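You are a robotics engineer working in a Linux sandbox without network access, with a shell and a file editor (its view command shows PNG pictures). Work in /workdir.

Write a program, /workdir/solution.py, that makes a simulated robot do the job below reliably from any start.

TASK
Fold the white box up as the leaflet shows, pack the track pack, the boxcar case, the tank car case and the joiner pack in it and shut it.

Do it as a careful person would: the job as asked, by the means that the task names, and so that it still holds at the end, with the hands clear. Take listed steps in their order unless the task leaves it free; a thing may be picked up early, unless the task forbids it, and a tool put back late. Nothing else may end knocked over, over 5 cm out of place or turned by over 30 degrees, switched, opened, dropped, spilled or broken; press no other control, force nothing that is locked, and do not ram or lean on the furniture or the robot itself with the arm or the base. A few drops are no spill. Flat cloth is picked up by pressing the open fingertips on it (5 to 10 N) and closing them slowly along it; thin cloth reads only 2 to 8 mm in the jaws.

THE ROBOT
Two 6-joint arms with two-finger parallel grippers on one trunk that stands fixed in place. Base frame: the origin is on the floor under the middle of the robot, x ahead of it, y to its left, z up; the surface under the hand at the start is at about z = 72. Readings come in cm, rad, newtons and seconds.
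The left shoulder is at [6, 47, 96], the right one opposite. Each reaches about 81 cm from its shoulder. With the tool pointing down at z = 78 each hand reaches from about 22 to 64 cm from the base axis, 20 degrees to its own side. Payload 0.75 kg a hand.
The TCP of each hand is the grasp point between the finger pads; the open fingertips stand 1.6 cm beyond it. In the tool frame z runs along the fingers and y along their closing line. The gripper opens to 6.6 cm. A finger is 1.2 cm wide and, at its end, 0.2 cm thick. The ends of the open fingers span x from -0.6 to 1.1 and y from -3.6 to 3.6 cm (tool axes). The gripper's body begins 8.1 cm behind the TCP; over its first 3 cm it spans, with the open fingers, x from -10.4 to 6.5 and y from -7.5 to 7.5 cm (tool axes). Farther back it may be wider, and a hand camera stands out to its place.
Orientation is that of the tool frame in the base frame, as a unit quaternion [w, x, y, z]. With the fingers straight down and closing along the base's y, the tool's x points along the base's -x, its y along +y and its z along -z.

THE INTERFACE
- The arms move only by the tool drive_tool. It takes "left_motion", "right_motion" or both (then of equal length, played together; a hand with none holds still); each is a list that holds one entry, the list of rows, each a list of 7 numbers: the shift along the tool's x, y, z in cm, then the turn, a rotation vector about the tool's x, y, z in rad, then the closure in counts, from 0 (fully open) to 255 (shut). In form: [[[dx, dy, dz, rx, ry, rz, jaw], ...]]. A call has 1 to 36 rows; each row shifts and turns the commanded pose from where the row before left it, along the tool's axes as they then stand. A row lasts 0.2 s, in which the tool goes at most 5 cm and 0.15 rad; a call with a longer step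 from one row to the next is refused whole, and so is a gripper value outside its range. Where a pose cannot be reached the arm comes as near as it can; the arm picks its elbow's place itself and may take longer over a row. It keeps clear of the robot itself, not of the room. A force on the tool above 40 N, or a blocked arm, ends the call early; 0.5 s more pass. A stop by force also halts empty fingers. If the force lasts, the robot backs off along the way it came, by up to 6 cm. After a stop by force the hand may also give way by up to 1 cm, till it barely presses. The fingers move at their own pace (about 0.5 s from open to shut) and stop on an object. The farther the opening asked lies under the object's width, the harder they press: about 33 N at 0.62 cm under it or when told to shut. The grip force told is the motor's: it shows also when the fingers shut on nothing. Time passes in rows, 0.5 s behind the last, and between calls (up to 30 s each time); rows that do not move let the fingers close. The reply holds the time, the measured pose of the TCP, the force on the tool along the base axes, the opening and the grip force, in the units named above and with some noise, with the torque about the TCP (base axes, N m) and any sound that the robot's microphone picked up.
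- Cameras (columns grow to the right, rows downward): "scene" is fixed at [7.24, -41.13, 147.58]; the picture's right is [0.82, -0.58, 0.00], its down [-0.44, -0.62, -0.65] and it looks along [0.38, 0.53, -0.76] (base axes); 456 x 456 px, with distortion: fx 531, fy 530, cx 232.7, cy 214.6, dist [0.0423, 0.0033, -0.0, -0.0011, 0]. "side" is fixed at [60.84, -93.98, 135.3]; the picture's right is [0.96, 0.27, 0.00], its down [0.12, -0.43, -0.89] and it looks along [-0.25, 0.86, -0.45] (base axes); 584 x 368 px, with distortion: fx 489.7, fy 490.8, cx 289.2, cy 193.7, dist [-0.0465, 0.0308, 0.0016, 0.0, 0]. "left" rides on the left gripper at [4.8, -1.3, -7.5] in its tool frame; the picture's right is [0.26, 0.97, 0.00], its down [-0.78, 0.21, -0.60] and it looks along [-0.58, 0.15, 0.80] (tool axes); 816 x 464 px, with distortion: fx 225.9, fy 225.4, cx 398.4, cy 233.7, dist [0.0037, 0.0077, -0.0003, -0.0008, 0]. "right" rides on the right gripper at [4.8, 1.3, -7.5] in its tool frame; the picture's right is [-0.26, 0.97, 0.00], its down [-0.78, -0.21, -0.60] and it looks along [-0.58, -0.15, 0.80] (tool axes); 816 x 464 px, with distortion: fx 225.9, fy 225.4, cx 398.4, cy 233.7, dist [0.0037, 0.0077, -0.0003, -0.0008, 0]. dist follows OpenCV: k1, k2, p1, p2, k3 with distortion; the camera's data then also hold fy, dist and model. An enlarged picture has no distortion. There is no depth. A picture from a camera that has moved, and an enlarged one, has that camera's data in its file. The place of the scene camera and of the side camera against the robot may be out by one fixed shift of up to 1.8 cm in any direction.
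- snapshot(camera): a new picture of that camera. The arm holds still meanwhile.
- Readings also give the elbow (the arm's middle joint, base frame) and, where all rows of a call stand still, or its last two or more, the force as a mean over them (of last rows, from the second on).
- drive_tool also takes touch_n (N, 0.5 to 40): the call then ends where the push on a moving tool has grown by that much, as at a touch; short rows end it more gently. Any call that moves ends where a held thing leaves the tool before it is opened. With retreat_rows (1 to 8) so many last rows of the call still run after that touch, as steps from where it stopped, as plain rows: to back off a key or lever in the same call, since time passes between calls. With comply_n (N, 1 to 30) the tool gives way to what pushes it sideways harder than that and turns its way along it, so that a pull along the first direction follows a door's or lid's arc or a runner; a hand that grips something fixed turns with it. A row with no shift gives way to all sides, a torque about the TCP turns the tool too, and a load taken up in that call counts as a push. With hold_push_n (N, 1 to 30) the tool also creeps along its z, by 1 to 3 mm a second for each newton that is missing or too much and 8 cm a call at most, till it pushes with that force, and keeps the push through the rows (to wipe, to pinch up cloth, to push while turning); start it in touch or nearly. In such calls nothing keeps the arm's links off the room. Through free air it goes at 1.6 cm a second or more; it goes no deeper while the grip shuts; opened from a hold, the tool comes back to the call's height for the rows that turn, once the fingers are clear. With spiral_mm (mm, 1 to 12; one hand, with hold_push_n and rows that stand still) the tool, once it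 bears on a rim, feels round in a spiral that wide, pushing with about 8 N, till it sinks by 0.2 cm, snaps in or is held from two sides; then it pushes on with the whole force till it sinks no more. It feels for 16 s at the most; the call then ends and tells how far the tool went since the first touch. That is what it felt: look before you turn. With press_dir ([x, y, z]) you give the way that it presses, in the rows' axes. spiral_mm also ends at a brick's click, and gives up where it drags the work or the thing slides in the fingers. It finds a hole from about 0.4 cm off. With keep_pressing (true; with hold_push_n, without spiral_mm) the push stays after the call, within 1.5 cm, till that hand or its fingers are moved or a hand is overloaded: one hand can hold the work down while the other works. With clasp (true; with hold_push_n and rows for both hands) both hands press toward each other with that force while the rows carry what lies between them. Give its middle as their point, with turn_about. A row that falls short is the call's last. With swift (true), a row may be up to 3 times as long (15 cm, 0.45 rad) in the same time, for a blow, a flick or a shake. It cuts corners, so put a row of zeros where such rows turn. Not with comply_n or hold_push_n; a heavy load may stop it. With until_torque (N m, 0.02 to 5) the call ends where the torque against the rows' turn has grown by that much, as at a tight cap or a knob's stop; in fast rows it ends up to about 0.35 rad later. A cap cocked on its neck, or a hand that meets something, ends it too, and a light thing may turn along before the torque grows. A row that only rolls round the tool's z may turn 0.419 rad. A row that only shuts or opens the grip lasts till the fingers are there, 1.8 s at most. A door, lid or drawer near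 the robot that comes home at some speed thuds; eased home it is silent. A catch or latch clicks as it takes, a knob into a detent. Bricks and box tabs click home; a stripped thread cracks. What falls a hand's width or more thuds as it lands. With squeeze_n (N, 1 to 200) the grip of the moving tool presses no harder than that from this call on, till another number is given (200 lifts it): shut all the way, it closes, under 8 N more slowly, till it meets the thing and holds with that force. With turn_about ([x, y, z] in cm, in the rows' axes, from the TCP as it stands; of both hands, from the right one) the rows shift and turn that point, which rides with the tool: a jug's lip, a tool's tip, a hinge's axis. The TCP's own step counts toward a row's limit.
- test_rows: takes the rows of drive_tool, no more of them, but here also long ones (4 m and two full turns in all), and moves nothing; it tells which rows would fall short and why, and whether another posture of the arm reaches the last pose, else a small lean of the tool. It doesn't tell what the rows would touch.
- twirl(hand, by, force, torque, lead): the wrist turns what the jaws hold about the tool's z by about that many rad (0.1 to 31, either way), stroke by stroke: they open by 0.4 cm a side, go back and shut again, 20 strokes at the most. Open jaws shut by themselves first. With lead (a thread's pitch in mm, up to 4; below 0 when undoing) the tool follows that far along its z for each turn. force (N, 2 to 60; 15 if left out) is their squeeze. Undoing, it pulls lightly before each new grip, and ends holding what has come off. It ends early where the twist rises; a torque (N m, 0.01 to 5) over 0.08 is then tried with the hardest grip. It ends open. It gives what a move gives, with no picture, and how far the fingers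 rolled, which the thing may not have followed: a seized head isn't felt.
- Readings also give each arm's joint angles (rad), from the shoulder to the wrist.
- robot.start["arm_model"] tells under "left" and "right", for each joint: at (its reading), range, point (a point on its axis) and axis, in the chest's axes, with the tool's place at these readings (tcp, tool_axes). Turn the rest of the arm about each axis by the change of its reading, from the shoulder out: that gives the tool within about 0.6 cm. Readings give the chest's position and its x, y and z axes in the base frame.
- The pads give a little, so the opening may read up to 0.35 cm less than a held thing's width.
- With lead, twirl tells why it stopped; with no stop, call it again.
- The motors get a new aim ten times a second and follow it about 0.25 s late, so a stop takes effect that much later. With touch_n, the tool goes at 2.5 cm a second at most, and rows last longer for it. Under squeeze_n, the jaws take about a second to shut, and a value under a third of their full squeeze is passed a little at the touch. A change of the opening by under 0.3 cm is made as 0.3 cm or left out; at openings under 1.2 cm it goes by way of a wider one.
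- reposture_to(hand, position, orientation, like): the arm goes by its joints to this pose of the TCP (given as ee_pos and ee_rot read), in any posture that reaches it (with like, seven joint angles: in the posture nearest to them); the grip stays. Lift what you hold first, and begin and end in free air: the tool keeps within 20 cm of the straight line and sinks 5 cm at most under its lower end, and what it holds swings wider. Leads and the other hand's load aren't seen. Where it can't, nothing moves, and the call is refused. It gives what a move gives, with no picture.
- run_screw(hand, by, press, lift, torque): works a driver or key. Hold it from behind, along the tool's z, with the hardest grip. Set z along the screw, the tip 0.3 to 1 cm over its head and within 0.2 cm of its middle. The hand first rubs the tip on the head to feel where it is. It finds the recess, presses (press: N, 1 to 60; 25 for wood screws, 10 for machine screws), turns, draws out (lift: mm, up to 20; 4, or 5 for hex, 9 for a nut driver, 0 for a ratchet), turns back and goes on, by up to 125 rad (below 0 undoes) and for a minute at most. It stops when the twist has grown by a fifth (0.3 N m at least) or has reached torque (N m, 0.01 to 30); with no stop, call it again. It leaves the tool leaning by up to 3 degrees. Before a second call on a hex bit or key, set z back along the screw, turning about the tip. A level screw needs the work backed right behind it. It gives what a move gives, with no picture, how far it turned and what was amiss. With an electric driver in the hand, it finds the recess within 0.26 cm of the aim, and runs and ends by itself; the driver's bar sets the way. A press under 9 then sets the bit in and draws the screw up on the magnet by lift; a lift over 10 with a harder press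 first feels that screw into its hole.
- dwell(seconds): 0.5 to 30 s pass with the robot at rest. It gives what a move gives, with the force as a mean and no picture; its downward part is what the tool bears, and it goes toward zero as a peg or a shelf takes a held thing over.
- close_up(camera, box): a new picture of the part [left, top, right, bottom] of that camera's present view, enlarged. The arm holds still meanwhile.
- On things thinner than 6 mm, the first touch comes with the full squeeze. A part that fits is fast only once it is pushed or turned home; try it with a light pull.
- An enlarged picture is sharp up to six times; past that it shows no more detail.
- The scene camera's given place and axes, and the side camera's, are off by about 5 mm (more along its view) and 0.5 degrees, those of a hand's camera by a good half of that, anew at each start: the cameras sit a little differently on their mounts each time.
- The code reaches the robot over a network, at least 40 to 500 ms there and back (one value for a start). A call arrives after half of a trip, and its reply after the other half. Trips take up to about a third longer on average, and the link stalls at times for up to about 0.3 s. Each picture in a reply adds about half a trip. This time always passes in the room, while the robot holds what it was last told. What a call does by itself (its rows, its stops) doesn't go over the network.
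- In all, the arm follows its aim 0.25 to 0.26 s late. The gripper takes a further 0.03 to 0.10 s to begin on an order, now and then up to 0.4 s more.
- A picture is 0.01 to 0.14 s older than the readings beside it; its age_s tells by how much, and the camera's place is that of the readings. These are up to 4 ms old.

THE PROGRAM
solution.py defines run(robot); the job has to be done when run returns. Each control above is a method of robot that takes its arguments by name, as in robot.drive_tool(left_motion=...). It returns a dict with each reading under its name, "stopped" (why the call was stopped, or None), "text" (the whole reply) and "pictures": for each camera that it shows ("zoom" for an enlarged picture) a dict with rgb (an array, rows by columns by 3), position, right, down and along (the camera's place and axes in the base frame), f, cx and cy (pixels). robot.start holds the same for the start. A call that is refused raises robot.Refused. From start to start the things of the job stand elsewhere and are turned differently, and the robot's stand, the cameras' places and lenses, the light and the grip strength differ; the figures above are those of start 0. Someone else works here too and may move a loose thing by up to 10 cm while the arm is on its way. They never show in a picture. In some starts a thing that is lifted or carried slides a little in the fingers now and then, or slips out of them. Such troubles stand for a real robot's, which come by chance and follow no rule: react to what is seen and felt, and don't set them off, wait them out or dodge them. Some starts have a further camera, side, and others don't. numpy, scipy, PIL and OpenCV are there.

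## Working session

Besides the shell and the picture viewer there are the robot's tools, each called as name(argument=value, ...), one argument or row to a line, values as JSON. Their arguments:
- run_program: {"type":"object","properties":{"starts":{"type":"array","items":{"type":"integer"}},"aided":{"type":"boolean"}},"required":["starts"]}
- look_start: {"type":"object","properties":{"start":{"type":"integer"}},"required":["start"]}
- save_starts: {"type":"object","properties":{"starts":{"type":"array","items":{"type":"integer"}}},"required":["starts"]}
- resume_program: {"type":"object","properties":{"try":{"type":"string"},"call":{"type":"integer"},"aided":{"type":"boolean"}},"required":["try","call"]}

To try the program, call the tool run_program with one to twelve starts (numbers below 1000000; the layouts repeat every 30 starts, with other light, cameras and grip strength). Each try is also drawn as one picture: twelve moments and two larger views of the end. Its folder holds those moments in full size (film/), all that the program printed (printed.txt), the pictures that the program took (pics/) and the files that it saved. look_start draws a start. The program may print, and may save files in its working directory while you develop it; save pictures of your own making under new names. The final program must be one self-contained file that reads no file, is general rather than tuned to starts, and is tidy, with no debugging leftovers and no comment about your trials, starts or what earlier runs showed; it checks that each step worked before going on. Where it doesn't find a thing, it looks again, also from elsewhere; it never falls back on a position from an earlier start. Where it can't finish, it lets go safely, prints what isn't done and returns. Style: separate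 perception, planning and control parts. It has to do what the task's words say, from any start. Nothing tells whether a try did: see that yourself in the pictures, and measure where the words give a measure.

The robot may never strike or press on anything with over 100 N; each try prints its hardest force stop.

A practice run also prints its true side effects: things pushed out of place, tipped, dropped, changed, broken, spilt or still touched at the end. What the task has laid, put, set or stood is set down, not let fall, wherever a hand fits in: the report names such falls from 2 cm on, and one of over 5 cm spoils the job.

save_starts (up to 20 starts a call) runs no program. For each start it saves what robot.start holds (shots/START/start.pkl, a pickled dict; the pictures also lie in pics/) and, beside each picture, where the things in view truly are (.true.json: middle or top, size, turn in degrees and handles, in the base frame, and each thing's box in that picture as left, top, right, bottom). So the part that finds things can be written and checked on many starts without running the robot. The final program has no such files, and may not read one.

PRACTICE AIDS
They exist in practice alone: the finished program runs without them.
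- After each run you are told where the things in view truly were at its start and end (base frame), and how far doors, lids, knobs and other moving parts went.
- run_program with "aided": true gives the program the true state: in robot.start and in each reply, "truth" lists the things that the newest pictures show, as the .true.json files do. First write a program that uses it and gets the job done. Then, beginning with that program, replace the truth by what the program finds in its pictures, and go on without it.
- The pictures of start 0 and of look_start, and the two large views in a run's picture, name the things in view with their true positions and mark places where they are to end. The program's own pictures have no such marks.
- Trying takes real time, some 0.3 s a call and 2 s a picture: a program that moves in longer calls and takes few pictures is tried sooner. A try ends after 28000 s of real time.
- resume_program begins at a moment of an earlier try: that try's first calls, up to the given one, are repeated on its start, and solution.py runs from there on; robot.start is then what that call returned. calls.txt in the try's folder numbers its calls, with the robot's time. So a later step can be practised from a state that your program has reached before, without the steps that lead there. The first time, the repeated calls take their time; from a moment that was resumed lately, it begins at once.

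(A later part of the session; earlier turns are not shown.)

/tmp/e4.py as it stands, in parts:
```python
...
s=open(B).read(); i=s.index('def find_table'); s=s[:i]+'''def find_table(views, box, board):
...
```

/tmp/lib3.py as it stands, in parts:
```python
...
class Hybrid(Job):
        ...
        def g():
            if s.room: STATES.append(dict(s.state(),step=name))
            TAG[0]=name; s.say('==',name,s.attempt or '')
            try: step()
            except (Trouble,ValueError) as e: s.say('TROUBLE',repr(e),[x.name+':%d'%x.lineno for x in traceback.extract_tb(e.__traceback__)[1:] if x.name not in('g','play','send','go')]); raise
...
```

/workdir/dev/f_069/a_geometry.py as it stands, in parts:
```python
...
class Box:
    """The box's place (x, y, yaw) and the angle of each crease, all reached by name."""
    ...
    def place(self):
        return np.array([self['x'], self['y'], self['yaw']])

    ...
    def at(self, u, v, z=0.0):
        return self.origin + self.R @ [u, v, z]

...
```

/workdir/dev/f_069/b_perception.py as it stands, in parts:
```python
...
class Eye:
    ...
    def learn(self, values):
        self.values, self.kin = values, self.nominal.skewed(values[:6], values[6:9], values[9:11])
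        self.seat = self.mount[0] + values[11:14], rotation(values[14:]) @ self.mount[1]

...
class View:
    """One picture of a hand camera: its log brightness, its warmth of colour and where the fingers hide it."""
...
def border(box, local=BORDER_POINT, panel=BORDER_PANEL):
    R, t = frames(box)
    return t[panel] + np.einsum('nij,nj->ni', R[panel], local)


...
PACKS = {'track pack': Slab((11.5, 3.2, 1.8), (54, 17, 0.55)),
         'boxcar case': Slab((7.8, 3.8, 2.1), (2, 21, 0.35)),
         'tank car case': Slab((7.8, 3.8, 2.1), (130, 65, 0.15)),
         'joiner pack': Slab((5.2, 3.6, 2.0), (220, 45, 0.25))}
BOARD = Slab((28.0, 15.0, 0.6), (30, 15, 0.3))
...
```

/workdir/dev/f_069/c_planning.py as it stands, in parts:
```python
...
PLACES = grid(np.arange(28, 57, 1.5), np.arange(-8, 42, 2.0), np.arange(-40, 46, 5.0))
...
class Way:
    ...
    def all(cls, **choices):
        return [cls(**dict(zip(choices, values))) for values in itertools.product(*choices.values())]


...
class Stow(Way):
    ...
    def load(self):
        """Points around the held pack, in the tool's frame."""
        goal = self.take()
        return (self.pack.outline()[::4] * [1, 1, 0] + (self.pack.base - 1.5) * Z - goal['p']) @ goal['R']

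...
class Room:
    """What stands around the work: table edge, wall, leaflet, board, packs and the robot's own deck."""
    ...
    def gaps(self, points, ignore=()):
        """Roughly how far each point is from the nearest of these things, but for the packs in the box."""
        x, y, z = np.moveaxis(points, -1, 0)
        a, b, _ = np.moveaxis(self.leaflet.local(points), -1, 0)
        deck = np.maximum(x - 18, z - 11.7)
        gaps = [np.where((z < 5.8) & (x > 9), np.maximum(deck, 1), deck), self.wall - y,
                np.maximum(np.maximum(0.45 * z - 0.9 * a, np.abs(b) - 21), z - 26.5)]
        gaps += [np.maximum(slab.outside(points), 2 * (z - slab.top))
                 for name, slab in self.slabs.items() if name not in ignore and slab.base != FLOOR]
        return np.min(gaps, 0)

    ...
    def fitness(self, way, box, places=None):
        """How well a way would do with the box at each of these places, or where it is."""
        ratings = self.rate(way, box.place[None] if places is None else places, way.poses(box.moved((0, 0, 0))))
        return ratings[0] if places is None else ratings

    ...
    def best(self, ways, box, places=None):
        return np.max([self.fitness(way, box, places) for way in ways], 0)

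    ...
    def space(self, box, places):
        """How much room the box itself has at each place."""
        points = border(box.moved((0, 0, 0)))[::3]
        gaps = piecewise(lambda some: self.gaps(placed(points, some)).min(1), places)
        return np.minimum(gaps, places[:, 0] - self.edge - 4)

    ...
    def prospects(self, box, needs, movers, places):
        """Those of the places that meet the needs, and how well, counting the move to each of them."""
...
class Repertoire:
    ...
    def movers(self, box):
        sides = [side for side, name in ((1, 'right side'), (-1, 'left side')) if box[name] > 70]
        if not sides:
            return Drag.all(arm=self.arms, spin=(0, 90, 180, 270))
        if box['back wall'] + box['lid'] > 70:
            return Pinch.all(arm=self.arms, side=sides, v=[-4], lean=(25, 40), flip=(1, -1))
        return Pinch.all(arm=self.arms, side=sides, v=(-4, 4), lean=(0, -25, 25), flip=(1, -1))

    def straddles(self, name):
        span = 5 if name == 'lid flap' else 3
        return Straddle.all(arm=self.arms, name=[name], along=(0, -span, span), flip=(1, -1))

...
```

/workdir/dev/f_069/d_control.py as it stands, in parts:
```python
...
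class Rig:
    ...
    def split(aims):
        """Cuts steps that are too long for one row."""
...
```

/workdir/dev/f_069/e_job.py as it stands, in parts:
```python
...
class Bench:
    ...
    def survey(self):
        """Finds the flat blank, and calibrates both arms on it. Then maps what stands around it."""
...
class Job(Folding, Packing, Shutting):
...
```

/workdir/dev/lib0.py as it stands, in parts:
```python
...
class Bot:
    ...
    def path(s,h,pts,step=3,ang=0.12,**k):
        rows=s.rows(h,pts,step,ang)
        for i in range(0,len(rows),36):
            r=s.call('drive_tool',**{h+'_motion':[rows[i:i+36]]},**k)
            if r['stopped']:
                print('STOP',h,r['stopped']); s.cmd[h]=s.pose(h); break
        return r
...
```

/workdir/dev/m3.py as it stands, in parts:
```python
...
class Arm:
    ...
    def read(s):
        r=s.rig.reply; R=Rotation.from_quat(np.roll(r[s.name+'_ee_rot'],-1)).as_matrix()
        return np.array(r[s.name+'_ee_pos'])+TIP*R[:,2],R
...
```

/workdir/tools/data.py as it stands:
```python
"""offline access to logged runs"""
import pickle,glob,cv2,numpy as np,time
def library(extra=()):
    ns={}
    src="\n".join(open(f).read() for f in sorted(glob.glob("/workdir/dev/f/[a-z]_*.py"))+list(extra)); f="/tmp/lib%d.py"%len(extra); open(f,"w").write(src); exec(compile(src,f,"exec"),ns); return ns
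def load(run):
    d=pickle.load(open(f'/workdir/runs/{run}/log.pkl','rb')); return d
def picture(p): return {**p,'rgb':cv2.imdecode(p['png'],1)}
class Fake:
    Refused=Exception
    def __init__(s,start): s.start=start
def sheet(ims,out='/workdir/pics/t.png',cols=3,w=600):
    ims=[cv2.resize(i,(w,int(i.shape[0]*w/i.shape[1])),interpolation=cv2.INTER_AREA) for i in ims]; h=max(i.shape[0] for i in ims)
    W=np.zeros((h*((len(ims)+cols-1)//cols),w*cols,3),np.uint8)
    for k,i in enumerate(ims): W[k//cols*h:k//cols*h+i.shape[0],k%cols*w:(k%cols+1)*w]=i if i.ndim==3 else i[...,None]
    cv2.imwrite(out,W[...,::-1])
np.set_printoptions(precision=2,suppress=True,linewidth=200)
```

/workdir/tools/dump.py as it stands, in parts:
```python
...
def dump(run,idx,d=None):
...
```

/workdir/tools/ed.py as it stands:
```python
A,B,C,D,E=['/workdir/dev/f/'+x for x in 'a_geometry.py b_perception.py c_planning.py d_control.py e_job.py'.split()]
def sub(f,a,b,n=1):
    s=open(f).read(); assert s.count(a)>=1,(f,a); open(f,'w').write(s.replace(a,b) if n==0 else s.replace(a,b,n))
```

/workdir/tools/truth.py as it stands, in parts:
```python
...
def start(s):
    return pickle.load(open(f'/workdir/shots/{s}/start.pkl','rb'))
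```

View /workdir/runs/069_start126/film.png

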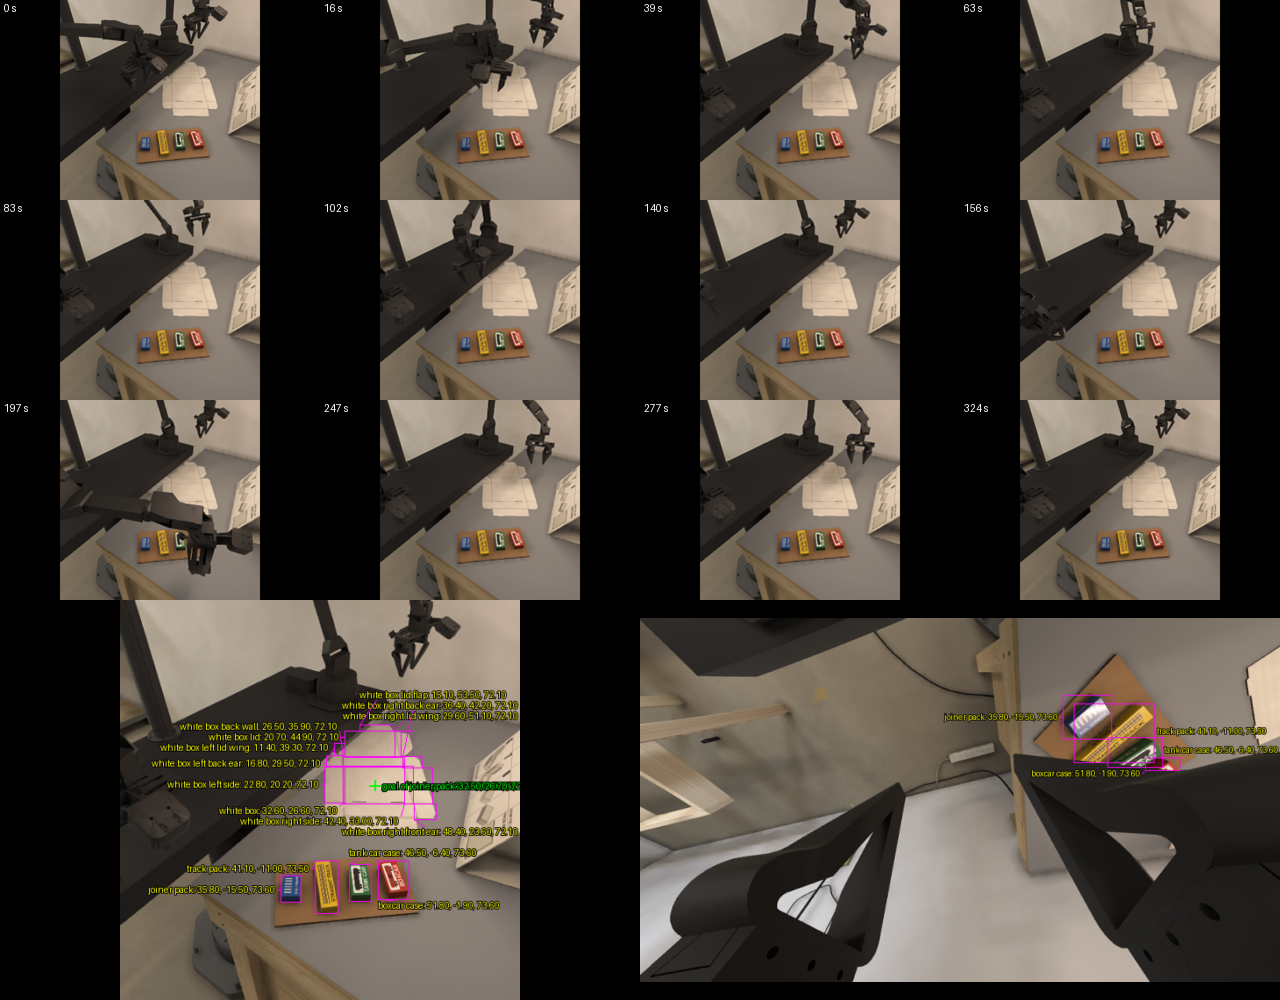

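```bash
cd /workdir; python3 - <<'EOF'
import cv2,glob,re,numpy as np
ims=[]
for n in (128,148,125,132,124,130,139,145,147):
    f=sorted(glob.glob(f'runs/069_start{n}/pics/*.png'),key=lambda p:int(re.search(r'/(\d+)_',p.split('pics')[1])[1]))
    for p in f[-4:-2]:
        i=cv2.resize(cv2.imread(p),(544,309),interpolation=cv2.INTER_AREA); cv2.putText(i,f'{n} '+p.split('/')[-1],(5,20),0,0.6,(0,255,255),2); ims.append(i)
W=np.vstack([np.hstack(ims[k:k+3]) for k in range(0,18,3)]); cv2.imwrite('pics/t.png',W); print(W.shape)
EOF
```

```text
(1854, 1632, 3)
```

View /workdir/pics/t.png

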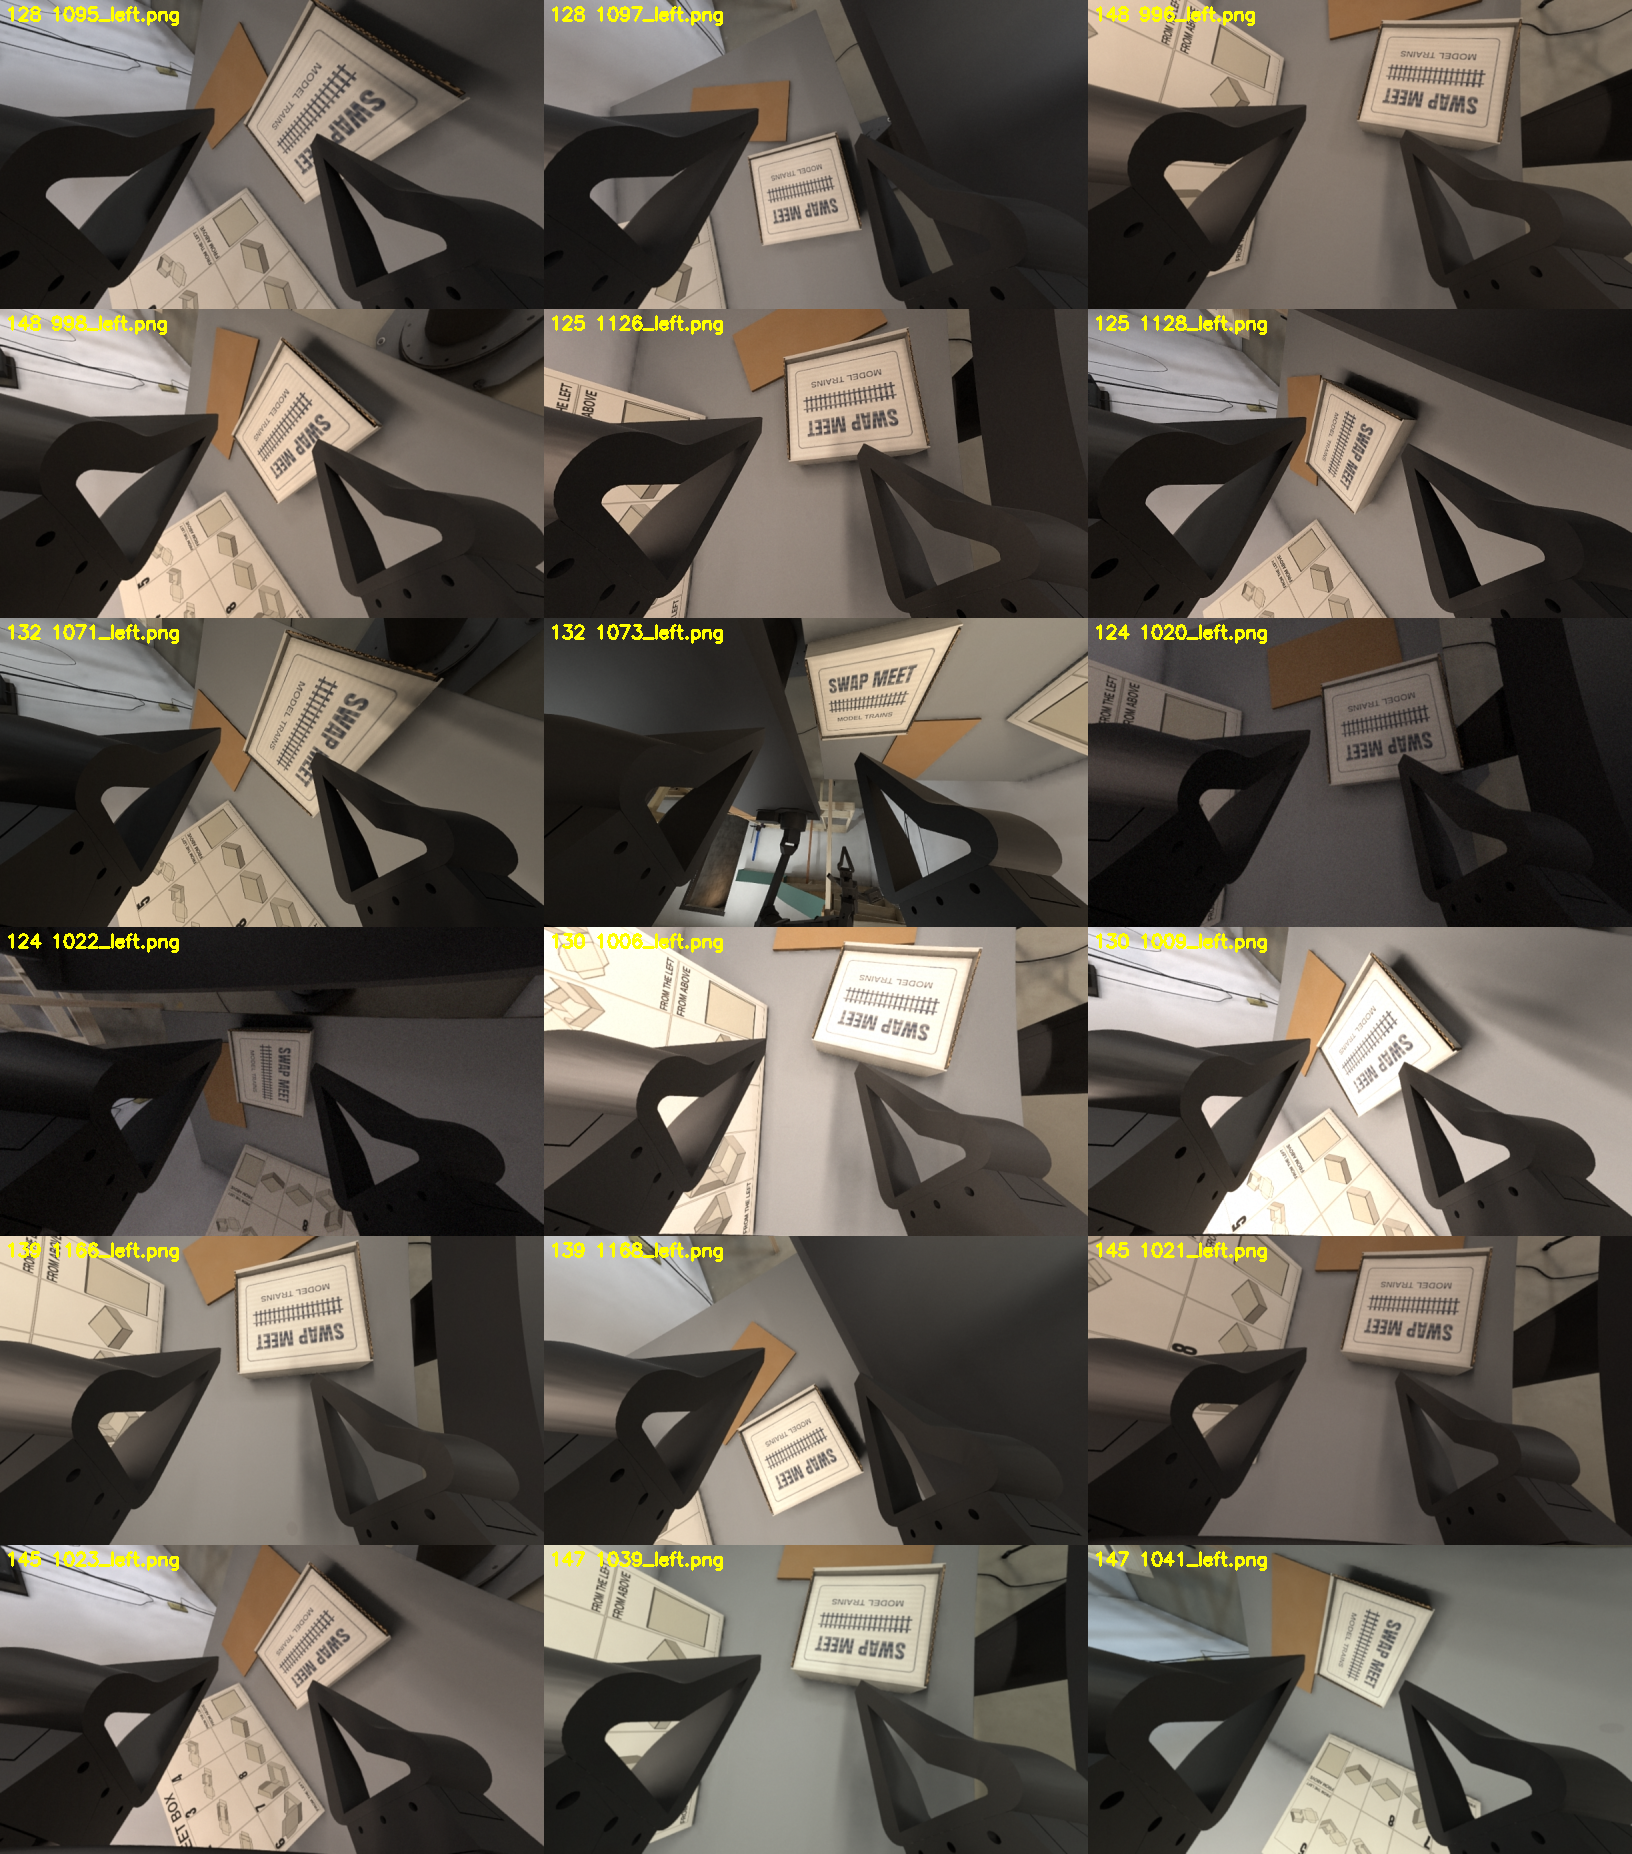

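save_starts(
  starts=[126],
)

```text
shots/126: start.pkl, pics/000_scene.true.json, pics/000_right.true.json, pics/000_left.true.json, pics/000_side.true.json
```

```bash
cd /workdir; ls runs/069_start126/pics | head -80 | tr '\n' ' '; f=$(ls runs/069_start126/pics/*.json | sed -n 6p); echo; cat $f; head -c 1500 runs/069_start126/calls.txt; cat tools/truth.py | head -20; python3 -c "
import pickle; r=pickle.load(open('dev/rooms.pkl','rb'))
for n in range(30): print(n,{k:(v.round(1) if hasattr(v,'round') else v) for k,v in r[n].items() if k in('box','leaf','edge','wall')})"
```

```text
000_left.json 000_left.png 000_right.json 000_right.png 000_scene.json 000_scene.png 000_side.json 000_side.png 005_left.json 005_left.png 006_right.json 006_right.png 008_left.json 008_left.png 009_right.json 009_right.png 013_left.json 013_left.png 014_right.json 014_right.png 020_left.json 020_left.png 024_left.json 024_left.png 029_left.json 029_left.png 032_left.json 032_left.png 037_left.json 037_left.png 041_left.json 041_left.png 045_left.json 045_left.png 049_left.json 049_left.png 056_right.json 056_right.png 059_right.json 059_right.png 063_right.json 063_right.png 067_right.json 067_right.png 070_right.json 070_right.png 072_right.json 072_right.png 076_right.json 076_right.png 079_right.json 079_right.png 086_left.json 086_left.png 088_left.json 088_left.png 091_left.json 091_left.png 093_left.json 093_left.png 097_left.json 097_left.png 099_left.json 099_left.png 102_left.json 102_left.png 105_left.json 105_left.png 108_left.json 108_left.png 110_left.json 110_left.png 113_left.json 113_left.png 116_left.json 116_left.png 119_left.json 119_left.png 121_left.json 121_left.png 
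{"position": [31.22, -18.7, 104.74], "right": [0.2535, 0.9673, -0.005], "down": [0.7774, -0.2006, 0.5963], "along": [0.5758, -0.155, -0.8027], "f": 225.9, "cx": 398.4, "cy": 233.7, "fy": 225.4, "dist": [0.0037, 0.0077, -0.0003, -0.0008, 0], "model": "radial", "age_s": 0.111}1 0.8 s reposture_to
2 1.6 s reposture_to
3 5.0 s drive_tool
4 5.1 s snapshot
5 5.2 s snapshot
6 9.9 s drive_tool
7 9.9 s snapshot
8 10.1 s snapshot
9 15.8 s drive_tool
10 15.8 s snapshot
11 16.0 s snapshot
12 33.2 s drive_tool
13 35.9 s drive_tool
14 39.2 s drive_tool
15 39.2 s snapshot
16 47.2 s drive_tool
17 49.8 s drive_tool
18 49.9 s snapshot
19 58.0 s drive_tool
20 63.3 s drive_tool
21 63.4 s snapshot
22 69.8 s drive_tool
23 69.9 s snapshot
24 78.0 s drive_tool
25 83.4 s drive_tool
26 83.4 s snapshot
27 91.6 s drive_tool
28 93.4 s drive_tool
29 93.5 s snapshot
30 101.7 s drive_tool
31 105.5 s drive_tool
32 105.6 s snapshot
33 113.7 s drive_tool
34 119.5 s drive_tool
35 119.5 s snapshot
36 127.6 s drive_tool
37 131.8 s drive_tool
38 139.6 s drive_tool
39 141.0 s drive_tool
40 141.0 s snapshot
41 147.6 s drive_tool
42 147.6 s snapshot
43 155.7 s drive_tool
44 160.3 s drive_tool
45 160.3 s snapshot
46 168.5 s drive_tool
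47 175.0 s drive_tool
48 175.1 s snapshot
49 181.0 s drive_tool
50 181.1 s snapshot
51 188.4 s drive_tool
52 188.5 s snapshot
53 196.6 s drive_tool
54 202.4 s drive_tool
55 202.5 s snapshot
56 208.2 s drive_tool
57 208.3 s snapshot
58 227.6 s drive_tool
59 235.4 s drive_tool
60 239.4 s drive_tool
61 246.6 s drive_tool
62 246.7 s snapshot
63 250.3 s drive_tool
64 250.4 s snapshot
65 253.0 s drive_tool
66 255.6 s drive_tool
67 255.6 s snapshot
68 259.3 s drive_tool
69 259.3 s snapshot
70 261.9 s drive_tool
71 264.5 s drive_tool
72 264.6 s snapshot
73 268.2 s import json,glob,pickle,os
def truth(s):
    d={}
    for f in glob.glob(f'/workdir/shots/{s}/pics/*.true.json'):
        for t in json.load(open(f))['things']:
            d.setdefault(t['name'],t)
    return d
def start(s):
    return pickle.load(open(f'/workdir/shots/{s}/start.pkl','rb'))
0 {'box': array([40.9, 17.2, -7. ]), 'leaf': array([62.6,  7.5,  7.5]), 'edge': np.float64(21.6), 'wall': np.float64(73.5)}
1 {'box': array([41.6, 10.6, 13. ]), 'leaf': array([63.1, 16. , -3. ]), 'edge': np.float64(12.6), 'wall': np.float64(68.0)}
2 {'box': array([40.1, 28.5, 29. ]), 'leaf': array([ 63.6,  35. , -12.5]), 'edge': np.float64(14.4), 'wall': np.float64(81.5)}
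3 {'box': array([ 47.4,  24.8, -11. ]), 'leaf': array([67.4, 17.5, -5. ]), 'edge': np.float64(27.6), 'wall': np.float64(84.5)}
4 {'box': array([47. , 20.9, 16. ]), 'leaf': array([67.5, 20. , -3. ]), 'edge': np.float64(24.2), 'wall': np.float64(79.0)}
5 {'box': array([ 33.8,  22.3, -21. ]), 'leaf': array([60.3, 29. ,  2.5]), 'edge': np.float64(14.6), 'wall': np.float64(79.0)}
6 {'box': array([32.6, 26.6, 33. ]), 'leaf': array([57.1, 31. , 12. ]), 'edge': np.float64(19.4), 'wall': np.float64(-18.0)}
7 {'box': array([ 42.2,  20.7, -16. ]), 'leaf': array([63.4,  8. ,  4.5]), 'edge': np.float64(23.4), 'wall': np.float64(73.5)}
8 {'box': array([ 41.2,   6.9, -11. ]), 'leaf': array([60.2, 25. ,  1. ]), 'edge': np.float64(21.6), 'wall': np.float64(74.0)}
9 {'box': array([39.1, 21.7, -8. ]), 'leaf': array([63.4, 24. , -5. ]), 'edge': np.float64(24.9), 'wall': np.float64(79.5)}
10 {'box': array([36. ,  9.5,  1. ]), 'leaf': array([59.8, 23. ,  6.5]), 'edge': np.float64(21.9), 'wall': np.float64(70.0)}
11 {'box': array([37.3, 34.9, 32. ]), 'leaf': array([57.6, 40. ,  2.5]), 'edge': np.float64(20.9), 'wall': np.float64(87.0)}
12 {'box': array([43.6, 21.5, -7. ]), 'leaf': array([90.4,  1. , -0.5]), 'edge': np.float64(22.9), 'wall': np.float64(80.5)}
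13 {'box': array([48.8, 28.7, -4. ]), 'leaf': array([75.3, 28. , -1. ]), 'edge': np.float64(30.6), 'wall': np.float64(76.5)}
14 {'box': array([ 31.1,  34.9, -16. ]), 'leaf': array([55.4, 39. ,  4. ]), 'edge': np.float64(16.4), 'wall': np.float64(89.5)}
15 {'box': array([36.1, 13.2, 12. ]), 'leaf': array([63.4,  8.5, -1.5]), 'edge': np.float64(21.2), 'wall': np.float64(76.5)}
16 {'box': array([47.1, 30.4, -1. ]), 'leaf': array([74.6, 16.5,  7.5]), 'edge': np.float64(13.4), 'wall': np.float64(82.5)}
17 {'box': array([48.5, 27.7,  4. ]), 'leaf': array([ 93.8, -11.5,  -1. ]), 'edge': np.float64(24.6), 'wall': np.float64(76.5)}
18 {'box': array([39. , 25.4,  4. ]), 'leaf': array([63.2, 34. ,  0. ]), 'edge': np.float64(22.2), 'wall': np.float64(88.0)}
19 {'box': array([32.1, 18.4, 13. ]), 'leaf': array([63.6, 18. ,  1.5]), 'edge': np.float64(15.6), 'wall': np.float64(73.5)}
20 {'box': array([50.6, 23.8,  6. ]), 'leaf': array([69.6, 30. ,  2.5]), 'edge': np.float64(25.9), 'wall': np.float64(80.5)}
21 {'box': array([ 45.4,  22.8, -23. ]), 'leaf': array([68.2, 17. ,  1. ]), 'edge': np.float64(13.9), 'wall': np.float64(81.0)}
22 {'box': array([48.7, 25.7, 20. ]), 'leaf': array([77., 26., -2.]), 'edge': np.float64(18.4), 'wall': np.float64(-18.0)}
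23 {'box': array([48.2, 18.5, -8. ]), 'leaf': array([71., 28., -3.]), 'edge': np.float64(9.2), 'wall': np.float64(71.0)}
24 {'box': array([42. ,  7.1, 14. ]), 'leaf': array([65. , 10.5, -1.5]), 'edge': np.float64(26.2), 'wall': np.float64(63.5)}
25 {'box': array([37.4, 16.9, 18. ]), 'leaf': array([61.4, 15.5, -4. ]), 'edge': np.float64(17.2), 'wall': np.float64(-18.0)}
26 {'box': array([40.8, 16.3, 17. ]), 'leaf': array([66.6, 14. , -4.5]), 'edge': np.float64(12.4), 'wall': np.float64(70.0)}
27 {'box': array([42.8, 18.1, 13. ]), 'leaf': array([65.6, 23.5,  2. ]), 'edge': np.float64(21.6), 'wall': np.float64(77.5)}
28 {'box': array([42.2, 14.6, 12. ]), 'leaf': array([70.2, 14.5,  1.5]), 'edge': np.float64(27.4), 'wall': np.float64(67.0)}
29 {'box': array([42.8, 32.2,  0. ]), 'leaf': array([69. , 30.5,  0.5]), 'edge': np.float64(23.2), 'wall': np.float64(83.0)}
```

```bash
cd /workdir; cat > tools/resurvey.py <<'EOF'
"""replays the survey of a run from its saved pictures"""
import sys,os,re,json,glob; sys.path.insert(0,'/workdir/tools')
from data import *
from truth import start
L=library(); globals().update(L)
def pics(run):
    out={'left':[],'right':[]}
    for f in sorted(glob.glob(f'/workdir/runs/{run}/pics/*.json'),key=lambda p:int(os.path.basename(p).split('_')[0]))[4:]:
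        cam=f[:-5].split('_')[-1]
        if cam in out: out[cam].append(f)
    return out
def picture_of(f):
    d={k:np.array(v) if isinstance(v,list) else v for k,v in json.load(open(f)).items()}; d['rgb']=cv2.imread(f[:-5]+'.png')[...,::-1].copy(); return d
def resurvey(run,n):
    P=pics(run); j=Job(Fake(start(n))); j.rig.play=lambda *a,**k:None; j.travel=j.park=lambda *a:None; j.all=[]
    for a in j.arms:
        a.anchor=lambda:None
        def look(a=a):
            v=View(picture_of(P[a.name].pop(0)),a.eye,6.59); j.all.append(v); return v
        a.look=look
    j.survey(); return j
if __name__=='__main__':
    for run in sys.argv[1:]:
        j=resurvey(run,int(run.split('start')[1])); r=j.room
        print(run,j.box.place.round(1),'edge',r.edge,'wall',r.wall,'leaf',r.leaflet.place,{k[:4]:v.place.round(1).tolist() for k,v in r.slabs.items()})
        pickle.dump(dict(box=j.box.place,edge=r.edge,wall=r.wall,leaf=r.leaflet.place,slabs={k:(v.place,v.base) for k,v in r.slabs.items()},values=[a.eye.values for a in j.arms]),open(f'/tmp/{run}.pkl','wb'))
EOF
OMP_NUM_THREADS=1 python3 tools/resurvey.py 069_start126
```

```text
069_start126 [32.3 27.  33.3] edge 16.75 wall 84.0 leaf [57.29 30.5  11.  ] {'boar': [43.6, -8.3, 41.0], 'trac': [41.0, -10.7, -47.5], 'boxc': [51.6, -1.6, -46.7], 'tank': [46.2, -6.2, -53.3], 'join': [35.6, -15.3, -55.9]}
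```

```bash
cd /workdir; cat > /tmp/p126.py <<'EOF'
import sys; sys.path.insert(0,'/workdir/tools')
from resurvey import *
d=pickle.load(open('/tmp/069_start126.pkl','rb')); j=Job(Fake(start(126)))
for a,v in zip(j.arms,d['values']): a.eye.learn(v)
r=j.room=Room(d['edge'],d['wall'],d['leaf']); r.slabs={k:(PACKS.get(k,BOARD)).at(*v) for k,v in d['slabs'].items()}; box=j.box=Box(*d['box'])
ways=j.ways.straddles('right side')
print('space',r.space(box,box.place[None]),'best',r.best(ways,box),[round(r.fitness(w,box),1) for w in ways])
pts=border(box); g=r.gaps(pts); print('worst point',pts[g.argmin()],g.min(), 'min x',pts[:,0].min())
places=np.unique(PLACES*[1,1,0]+box['yaw']*Z,axis=0); sp=r.space(box,places); b=r.best(ways,box,places)
xs=np.unique(places[:,0]); ys=np.unique(places[:,1])
np.set_printoptions(linewidth=220,suppress=True,precision=1)
print(xs[:14]); 
for y,a,c in zip(ys,sp.reshape(len(xs),len(ys)).T,b.reshape(len(xs),len(ys)).T):
    if y>10: print(y,' '.join('%4.1f'%v for v in a[:12]),' | ',' '.join('%4.1f'%v for v in c[:12]))
print(r.prospects(box,[ways],j.ways.movers(box),PLACES))
print([round(r.fitness(w,box),1) for w in j.ways.movers(box)])
EOF
OMP_NUM_THREADS=1 python3 /tmp/p126.py
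```

```text
space [-11.62] best 2.4709150980952295 [np.float64(2.5), np.float64(-1.0), np.float64(1.5), np.float64(-1.2), np.float64(2.3), np.float64(-1.2), np.float64(-10.8), np.float64(-10.8), np.float64(-11.0), np.float64(-11.0), np.float64(-11.0), np.float64(-11.0)]
worst point [ 6.28 42.11  0.08] -11.62 min x 5.936744237894786
[28.  29.5 31.  32.5 34.  35.5 37.  38.5 40.  41.5 43.  44.5 46.  47.5]
12.0 -11.6 -11.6 -11.6 -11.6 -10.4 -1.8 -1.5 -1.4 -1.8 -1.2 -1.9 -1.7  |   1.6  1.6  2.3  2.5  2.5  2.5  2.5  2.5  2.5  2.5  2.3  2.3
14.0 -11.6 -11.6 -11.6 -11.6 -10.4 -1.5 -1.2 -1.8 -1.4 -1.9 -1.8 -1.3  |   1.6  1.6  2.3  2.5  2.5  2.5  2.5  2.5  2.5  2.5  2.5  2.1
16.0 -11.6 -11.6 -11.6 -11.6 -10.4 -1.0 -1.0 -1.2 -1.2 -1.7 -1.4 -2.2  |   1.6  1.6  2.3  2.5  2.5  2.5  2.5  2.5  2.5  2.5  2.3  1.8
18.0 -11.6 -11.6 -11.6 -11.6 -10.4 -1.0 -1.0 -1.0 -1.0 -1.2 -1.2 -2.5  |   1.6  1.6  2.3  2.5  2.5  2.5  2.5  2.5  2.5  2.5  2.3  1.5
20.0 -11.6 -11.6 -11.6 -11.6 -10.4 -0.2 -1.0 -1.0 -1.0 -1.0 -1.5 -2.9  |   1.6  1.6  2.3  2.5  2.5  2.5  2.5  2.5  2.5  2.5  2.3  1.2
22.0 -11.6 -11.6 -11.6 -11.6 -10.4  1.0  0.5 -0.2 -1.0 -1.0 -1.9 -3.2  |   1.6  1.6  2.3  2.5  2.5  2.5  2.5  2.5  2.5  2.5  2.1  0.9
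24.0 -11.6 -11.6 -11.6 -11.6 -10.4  1.0  1.0  1.0  0.4 -0.9 -2.2 -3.5  |   1.6  1.6  2.3  2.5  2.5  2.5  2.5  2.5  2.5  2.3  1.8  0.5
26.0 -11.6 -11.6 -11.6 -11.6 -10.4  1.0  1.0  1.0  0.1 -1.2 -2.6 -3.9  |   1.6  1.6  2.3  2.5  2.5  2.5  2.5  2.5  2.5  2.3  1.5  0.2
28.0 -11.6 -11.6 -11.6 -11.6 -10.4  1.0  1.0  1.0 -0.3 -1.6 -2.9 -4.2  |   1.6  1.6  2.3  2.4  2.5  2.5  2.5  2.5  2.5  2.3  1.1 -0.3
30.0 -11.6 -11.6 -11.6 -11.6 -10.4  1.0  1.0  0.7 -0.6 -1.9 -3.3 -4.6  |   1.6  1.6  2.3  2.3  2.3  2.5  2.5  2.5  2.5  2.1  0.8 -0.6
32.0 -11.6 -11.6 -11.6 -11.6 -10.4  1.0  1.0  0.4 -0.9 -2.3 -3.6 -4.9  |   1.5  1.5  2.1  2.3  2.3  2.3  2.4  2.5  2.1  1.7  0.5 -1.0
34.0 -11.6 -11.6 -11.6 -11.6 -10.4  1.0  1.0  0.0 -1.3 -2.6 -3.9 -5.3  |   1.4  1.5  1.8  2.0  2.2  2.3  2.3  2.2  1.8  1.4  0.2 -1.3
36.0 -11.6 -11.6 -11.6 -11.6 -10.4  1.0  1.0 -0.3 -1.6 -3.0 -4.3 -5.6  |   1.1  1.3  1.5  1.7  1.9  2.1  2.1  1.9  1.5  1.1 -0.3 -0.8
38.0 -11.6 -11.6 -11.6 -11.6 -10.4  1.0  0.7 -0.7 -2.0 -3.3 -4.6 -6.0  |   0.9  1.1  1.3  1.5  1.7  1.8  1.8  1.6  1.1  0.8 -0.7 -0.9
40.0 -11.6 -11.6 -11.6 -11.6 -10.4  1.0  0.3 -1.0 -2.3 -3.6 -5.0 -6.3  |   0.6  0.8  1.0  1.2  1.5  1.5  1.6  1.3  0.9  0.4 -0.8 -1.2
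(array([[35.5, 20. , 33.3],
       [35.5, 22. , 33.3],
       [35.5, 24. , 33.3],
       [35.5, 26. , 33.3],
       [35.5, 28. , 33.3],
       [35.5, 30. , 33.3],
       [35.5, 32. , 33.3],
       [35.5, 34. , 33.3],
       [35.5, 36. , 33.3],
       [35.5, 38. , 33.3],
       [35.5, 40. , 33.3],
       [37. , 20. , 33.3],
       [37. , 22. , 33.3],
       [37. , 24. , 33.3],
       [37. , 26. , 33.3],
       [37. , 28. , 33.3],
       [37. , 30. , 33.3],
       [37. , 32. , 33.3],
       [37. , 34. , 33.3],
       [37. , 36. , 33.3],
       [37. , 38. , 33.3],
       [37. , 40. , 33.3],
       [38.5, 22. , 33.3],
       [38.5, 24. , 33.3],
       [38.5, 26. , 33.3],
       [38.5, 28. , 33.3],
       [38.5, 30. , 33.3],
       [38.5, 32. , 33.3],
       [38.5, 34. , 33.3],
       [38.5, 36. , 33.3],
       [38.5, 38. , 33.3],
       [38.5, 40. , 33.3],
       [40. , 22. , 33.3],
       [40. , 24. , 33.3],
       [40. , 26. , 33.3],
       [40. , 28. , 33.3],
       [40. , 30. , 33.3],
       [40. , 32. , 33.3],
       [41.5, 24. , 33.3]]), array([-6.5, -6.5, -6.5, -6.5, -6.5, -6.5, -6.5, -6.5, -6.5, -6.5, -6.5, -3.6, -3.6, -3.6, -3.6, -3.6, -3.6, -3.6, -3.6, -3.6, -3.6, -3.6, -1.7, -1.7, -1.7, -1.7, -1.7, -1.7, -1.7, -1.7, -1.7, -1.7, -1. , -0.2, -0.2,
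       -0.3, -0.6, -0.9, -0.9]))
[np.float64(1.7), np.float64(1.7), np.float64(1.7), np.float64(1.7), np.float64(-10.0), np.float64(-10.0), np.float64(-10.0), np.float64(-10.0)]
```

```bash
cd /workdir; python3 - <<'EOF'
import sys; sys.path.insert(0,'tools')
from ed import *
sub(C,"gaps = [np.where((z < 5.8) & (x > 9), np.maximum(deck, 1), deck), self.wall - y,",
      "gaps = [np.where(z < 5.8, np.maximum(deck, np.minimum(x - 8, 1)), deck), self.wall - y,")
EOF
OMP_NUM_THREADS=1 python3 /tmp/p126.py | tail -8 | cut -c1-250; grep -h " survey " runs/06[3-8]*/diag.txt | head -3; for f in runs/06[3-8]*/diag.txt; do grep -l " survey " $f; done | sed 's/.*start//; s/\/.*//' | awk '{print $1%30}' | sort -n | uniq | tr '\n' ' '
export OMP_NUM_THREADS=1; cat > /tmp/st.txt <<'EOF'
EOF
```

```text
       [40. , 24. , 33.3],
       [40. , 26. , 33.3],
       [40. , 28. , 33.3],
       [40. , 30. , 33.3],
       [40. , 32. , 33.3],
       [41.5, 24. , 33.3]]), array([-0.4, -0.4, -0.4, -0.4, -0.4, -0.4, -0.4, -0.4, -0.4, -0.4, -0.4, -0.2,  1. ,  1. ,  1. ,  1. ,  1. ,  1. ,  1. ,  1. ,  1. ,  1. , -1. ,  0.5,  1. ,  1. ,  1. ,  1. ,  1. ,  1. ,  1. ,  0.7,  0.3, -0.2,  1. ,
        1. ,  1. ,  0.7,  0.4,  0. , -0.3, -0.7, -1. , -1. ,  0.4,  0.1, -0.3, -0.6, -0.9, -0.9]))
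[np.float64(1.7), np.float64(1.7), np.float64(1.7), np.float64(1.7), np.float64(-10.0), np.float64(-10.0), np.float64(-10.0), np.float64(-10.0)]
#59 t236 survey [40.99 17.14 -7.21] [40.9 17.2 -7. ] edge 21.9 wall 74.0 [63.74  7.    8.5 ] {'boar': [43.7, -13.6, -6.5], 'join': [54.2, -14.8, 76.0], 'tank': [40.2, -13.3, 78.5], 'boxc': [33.4, -12.5, -94.0], 'trac': [47.2, -14.1, 85.5]}
#58 t239 survey [49.53 28.34 -4.17] [48.8 28.7 -4. ] edge 32.4 wall 78.5 [77.28 30.   -0.5 ] {'boar': [52.3, -9.8, -22.5], 'join': [42.5, -5.8, 61.0], 'tank': [55.5, -11.1, 63.5], 'boxc': [61.9, -13.7, 69.5], 'trac': [49.1, -8.2, 68.5]}
#60 t240 survey [36.31 13.83 12.69] [36.1 13.2 12. ] edge 16.9 wall 74.5 [62.56  8.   -0.5 ] {'boar': [39.7, -17.6, -2.0], 'join': [50.1, -18.2, 80.0], 'tank': [36.1, -17.6, 83.8], 'boxc': [29.2, -17.2, -89.0], 'trac': [43.1, -17.8, -90.0]}
0 1 2 3 5 7 8 9 11 12 13 14 15 16 17 18 20 21 22 23 24 26 28 29 
```

save_starts(
  starts=[124,130,139,145,147],
)

```text
shots/124: start.pkl, pics/000_scene.true.json, pics/000_right.true.json, pics/000_left.true.json, pics/000_side.true.json
shots/130: start.pkl, pics/000_scene.true.json, pics/000_right.true.json, pics/000_left.true.json, pics/000_side.true.json
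shots/139: start.pkl, pics/000_scene.true.json, pics/000_right.true.json, pics/000_left.true.json, pics/000_side.true.json
shots/145: start.pkl, pics/000_scene.true.json, pics/000_right.true.json, pics/000_left.true.json, pics/000_side.true.json
shots/147: start.pkl, pics/000_scene.true.json, pics/000_right.true.json, pics/000_left.true.json, pics/000_side.true.json
```

```bash
cd /workdir; export OMP_NUM_THREADS=1; (python3 tools/resurvey.py 069_start124 069_start130 069_start139 & python3 tools/resurvey.py 069_start145 069_start147; wait)
cat > tools/rooms2.py <<'EOF'
import glob,re,pickle,numpy as np
R={}
arr=lambda s:np.array(s.split(),float)
for f in sorted(glob.glob('/workdir/runs/06[3-8]*/diag.txt')):
    m=re.search(r' survey \[(.*?)\] (?:\[.*?\]|None) edge (\S+) wall (\S+) \[(.*?)\] (\{.*\})',open(f).read())
    if not m: continue
    n=int(re.search(r'start(\d+)',f)[1]); s=eval(m[5]); names={'boar':'board','join':'joiner pack','tank':'tank car case','boxc':'boxcar case','trac':'track pack'}
    R.setdefault(n%30,[]).append(dict(n=n,box=arr(m[1]),edge=float(m[2]),wall=float(m[3]),leaf=arr(m[4]),slabs={names[k]:(np.array(v),0 if k=='boar' else 0.6) for k,v in s.items()}))
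for f in glob.glob('/tmp/069_start*.pkl')+glob.glob('/tmp/07*_start*.pkl'):
    n=int(re.search(r'start(\d+)',f)[1]); R.setdefault(n%30,[]).append(dict(pickle.load(open(f,'rb')),n=n))
pickle.dump(R,open('/workdir/dev/rooms2.pkl','wb'))
for k in sorted(R): print(k,[(r['n'],r['box'].round().tolist(),r['edge'],r['wall'],r['leaf'].round().tolist(),len(r['slabs'])) for r in R[k]])
EOF
python3 tools/rooms2.py
```

```text
069_start145 [37. 17. 18.] edge 21.25 wall 79.0 leaf [61.95 14.   -2.5 ] {'boar': [42.9, -12.8, -3.0], 'trac': [39.4, -12.6, 88.6], 'boxc': [53.3, -13.4, 89.8], 'tank': [46.2, -13.1, 82.8], 'join': [32.4, -12.2, 80.0]}
069_start147 [42.6 18.2 13.1] edge 21.5 wall 79.5 leaf [66.13 24.    3.5 ] {'boar': [41.3, -11.9, -5.5], 'trac': [44.7, -12.2, -94.2], 'boxc': [30.9, -10.8, -93.5], 'tank': [37.8, -11.6, 80.0], 'join': [51.7, -12.9, 78.8]}
069_start124 [47.5 21.  15.4] edge 22.25 wall 79.0 leaf [65.95 17.5  -2.5 ] {'boar': [43.4, -11.7, 4.5], 'trac': [46.7, -11.4, -83.5], 'boxc': [32.9, -12.6, -82.2], 'tank': [39.7, -12.0, -89.0], 'join': [53.7, -10.8, -90.2]}
069_start130 [36.1 10.   1.1] edge 21.75 wall 70.0 leaf [61.07 19.    6.  ] {'boar': [48.9, -21.9, -4.5], 'trac': [52.4, -22.1, -92.1], 'boxc': [38.4, -21.1, -91.0], 'tank': [45.3, -21.6, 81.3], 'join': [59.3, -22.7, 80.2]}
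069_start139 [31.8 18.2 13.3] edge 16.5 wall 74.0 leaf [62.06 17.5   1.5 ] {'boar': [42.7, -11.0, 28.0], 'trac': [39.6, -12.6, -59.5], 'boxc': [51.9, -6.0, -58.5], 'tank': [45.7, -9.4, -65.8], 'join': [33.4, -16.0, -68.8]}
0 [(0, [41.0, 17.0, -7.0], 21.9, 74.0, [64.0, 7.0, 8.0], 5)]
1 [(91, [41.0, 10.0, 12.0], 16.5, 69.0, [62.0, 14.0, -3.0], 5)]
2 [(32, [40.0, 28.0, 29.0], 21.6, 83.5, [63.0, 36.0, -12.0], 5)]
3 [(63, [48.0, 25.0, -12.0], 21.9, 83.5, [67.0, 17.0, -4.0], 5), (93, [48.0, 25.0, -12.0], 21.8, 83.5, [67.0, 18.0, -6.0], 5)]
4 [(124, [47.0, 21.0, 15.0], np.float64(22.25), np.float64(79.0), [66.0, 18.0, -2.0], 5)]
5 [(65, [34.0, 22.0, -21.0], 16.6, 84.0, [61.0, 30.0, 2.0], 5)]
6 [(126, [32.0, 27.0, 33.0], np.float64(16.75), np.float64(84.0), [57.0, 30.0, 11.0], 5)]
7 [(7, [42.0, 21.0, -16.0], 21.6, 74.5, [64.0, 8.0, 6.0], 5), (37, [42.0, 21.0, -15.0], 21.4, 74.5, [64.0, 9.0, 5.0], 5)]
8 [(38, [42.0, 7.0, -12.0], 22.1, 74.0, [62.0, 22.0, 2.0], 5), (8, [42.0, 7.0, -12.0], 22.1, 74.0, [62.0, 23.0, 1.0], 5), (68, [42.0, 7.0, -12.0], 22.1, 74.0, [62.0, 23.0, 1.0], 5)]
9 [(9, [39.0, 22.0, -8.0], 21.6, 79.5, [64.0, 22.0, -4.0], 5)]
10 [(130, [36.0, 10.0, 1.0], np.float64(21.75), np.float64(70.0), [61.0, 19.0, 6.0], 5)]
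11 [(71, [37.0, 35.0, 32.0], 16.1, 89.0, [57.0, 40.0, 3.0], 5), (71, [37.0, 35.0, 32.0], 16.1, 89.0, [57.0, 42.0, 3.0], 5), (101, [37.0, 35.0, 33.0], 16.2, 89.0, [57.0, 42.0, 3.0], 5)]
12 [(72, [43.0, 22.0, -7.0], 20.9, 79.5, [60.0, 20.0, 3.0], 5)]
13 [(13, [50.0, 28.0, -4.0], 32.4, 78.5, [77.0, 30.0, -0.0], 5)]
14 [(14, [32.0, 35.0, -16.0], 16.9, 89.0, [57.0, 38.0, 2.0], 5), (74, [32.0, 35.0, -16.0], 16.9, 89.0, [57.0, 38.0, 2.0], 5), (74, [32.0, 35.0, -16.0], 16.9, 89.0, [57.0, 37.0, 2.0], 5), (104, [32.0, 35.0, -16.0], 17.2, 89.0, [57.0, 38.0, 2.0], 5)]
15 [(15, [36.0, 14.0, 13.0], 16.9, 74.5, [63.0, 8.0, -0.0], 5)]
16 [(46, [48.0, 30.0, -2.0], 32.6, 83.0, [75.0, 14.0, 6.0], 5), (76, [48.0, 30.0, -2.0], 32.6, 83.5, [75.0, 14.0, 7.0], 5), (76, [48.0, 30.0, -2.0], 32.6, 83.5, [75.0, 14.0, 6.0], 5)]
17 [(17, [48.0, 28.0, 4.0], 26.6, 79.0, [72.0, 18.0, 4.0], 5), (77, [48.0, 28.0, 4.0], 26.6, 79.0, [72.0, 18.0, 3.0], 5), (77, [48.0, 28.0, 4.0], 26.6, 79.0, [72.0, 18.0, 4.0], 5)]
18 [(18, [39.0, 26.0, 4.0], 21.6, 84.5, [62.0, 32.0, -0.0], 5)]
19 [(139, [32.0, 18.0, 13.0], np.float64(16.5), np.float64(74.0), [62.0, 18.0, 2.0], 5)]
20 [(20, [51.0, 24.0, 6.0], 26.9, 84.5, [71.0, 28.0, 1.0], 5), (20, [51.0, 24.0, 6.0], 26.6, 84.5, [71.0, 28.0, 0.0], 5)]
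21 [(51, [45.0, 23.0, -23.0], 21.6, 84.5, [67.0, 17.0, 2.0], 5), (21, [46.0, 23.0, -23.0], 21.9, 84.0, [68.0, 16.0, 2.0], 5), (111, [45.0, 23.0, -23.0], 21.8, 84.0, [68.0, 16.0, 4.0], 5)]
22 [(22, [48.0, 26.0, 21.0], 31.4, 79.5, [76.0, 27.0, -1.0], 5), (82, [48.0, 26.0, 21.0], 31.6, 79.5, [76.0, 28.0, -2.0], 5), (82, [48.0, 26.0, 21.0], 31.6, 79.5, [76.0, 28.0, -2.0], 5), (112, [48.0, 27.0, 21.0], 31.5, 80.0, [76.0, 28.0, -1.0], 5)]
23 [(113, [48.0, 18.0, -9.0], 31.8, 73.5, [71.0, 22.0, -4.0], 5)]
24 [(24, [43.0, 7.0, 14.0], 27.1, 64.5, [67.0, 8.0, 0.0], 5), (24, [43.0, 7.0, 14.0], 10.4, 64.0, [67.0, 8.0, 0.0], 5), (114, [43.0, 7.0, 14.0], 27.2, 64.5, [67.0, 8.0, 0.0], 5)]
25 [(145, [37.0, 17.0, 18.0], np.float64(21.25), np.float64(79.0), [62.0, 14.0, -2.0], 5)]
26 [(86, [41.0, 16.0, 17.0], 21.9, 69.0, [67.0, 12.0, -4.0], 5), (26, [41.0, 16.0, 17.0], 21.9, 69.0, [67.0, 12.0, -4.0], 5), (116, [41.0, 16.0, 17.0], 22.0, 69.0, [67.0, 12.0, -4.0], 5)]
27 [(147, [43.0, 18.0, 13.0], np.float64(21.5), np.float64(79.5), [66.0, 24.0, 4.0], 5)]
28 [(88, [43.0, 14.0, 12.0], 26.9, 68.5, [71.0, 14.0, 1.0], 5)]
29 [(59, [43.0, 33.0, 0.0], 21.6, 84.5, [68.0, 30.0, 2.0], 5), (29, [43.0, 33.0, 0.0], 21.4, 84.5, [68.0, 31.0, 2.0], 5), (89, [43.0, 33.0, 0.0], 21.6, 84.5, [68.0, 30.0, 2.0], 5), (89, [43.0, 33.0, 0.0], 21.6, 84.5, [68.0, 31.0, 2.0], 5), (119, [43.0, 33.0, 0.0], 21.8, 84.5, [68.0, 30.0, 2.0], 5)]
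```

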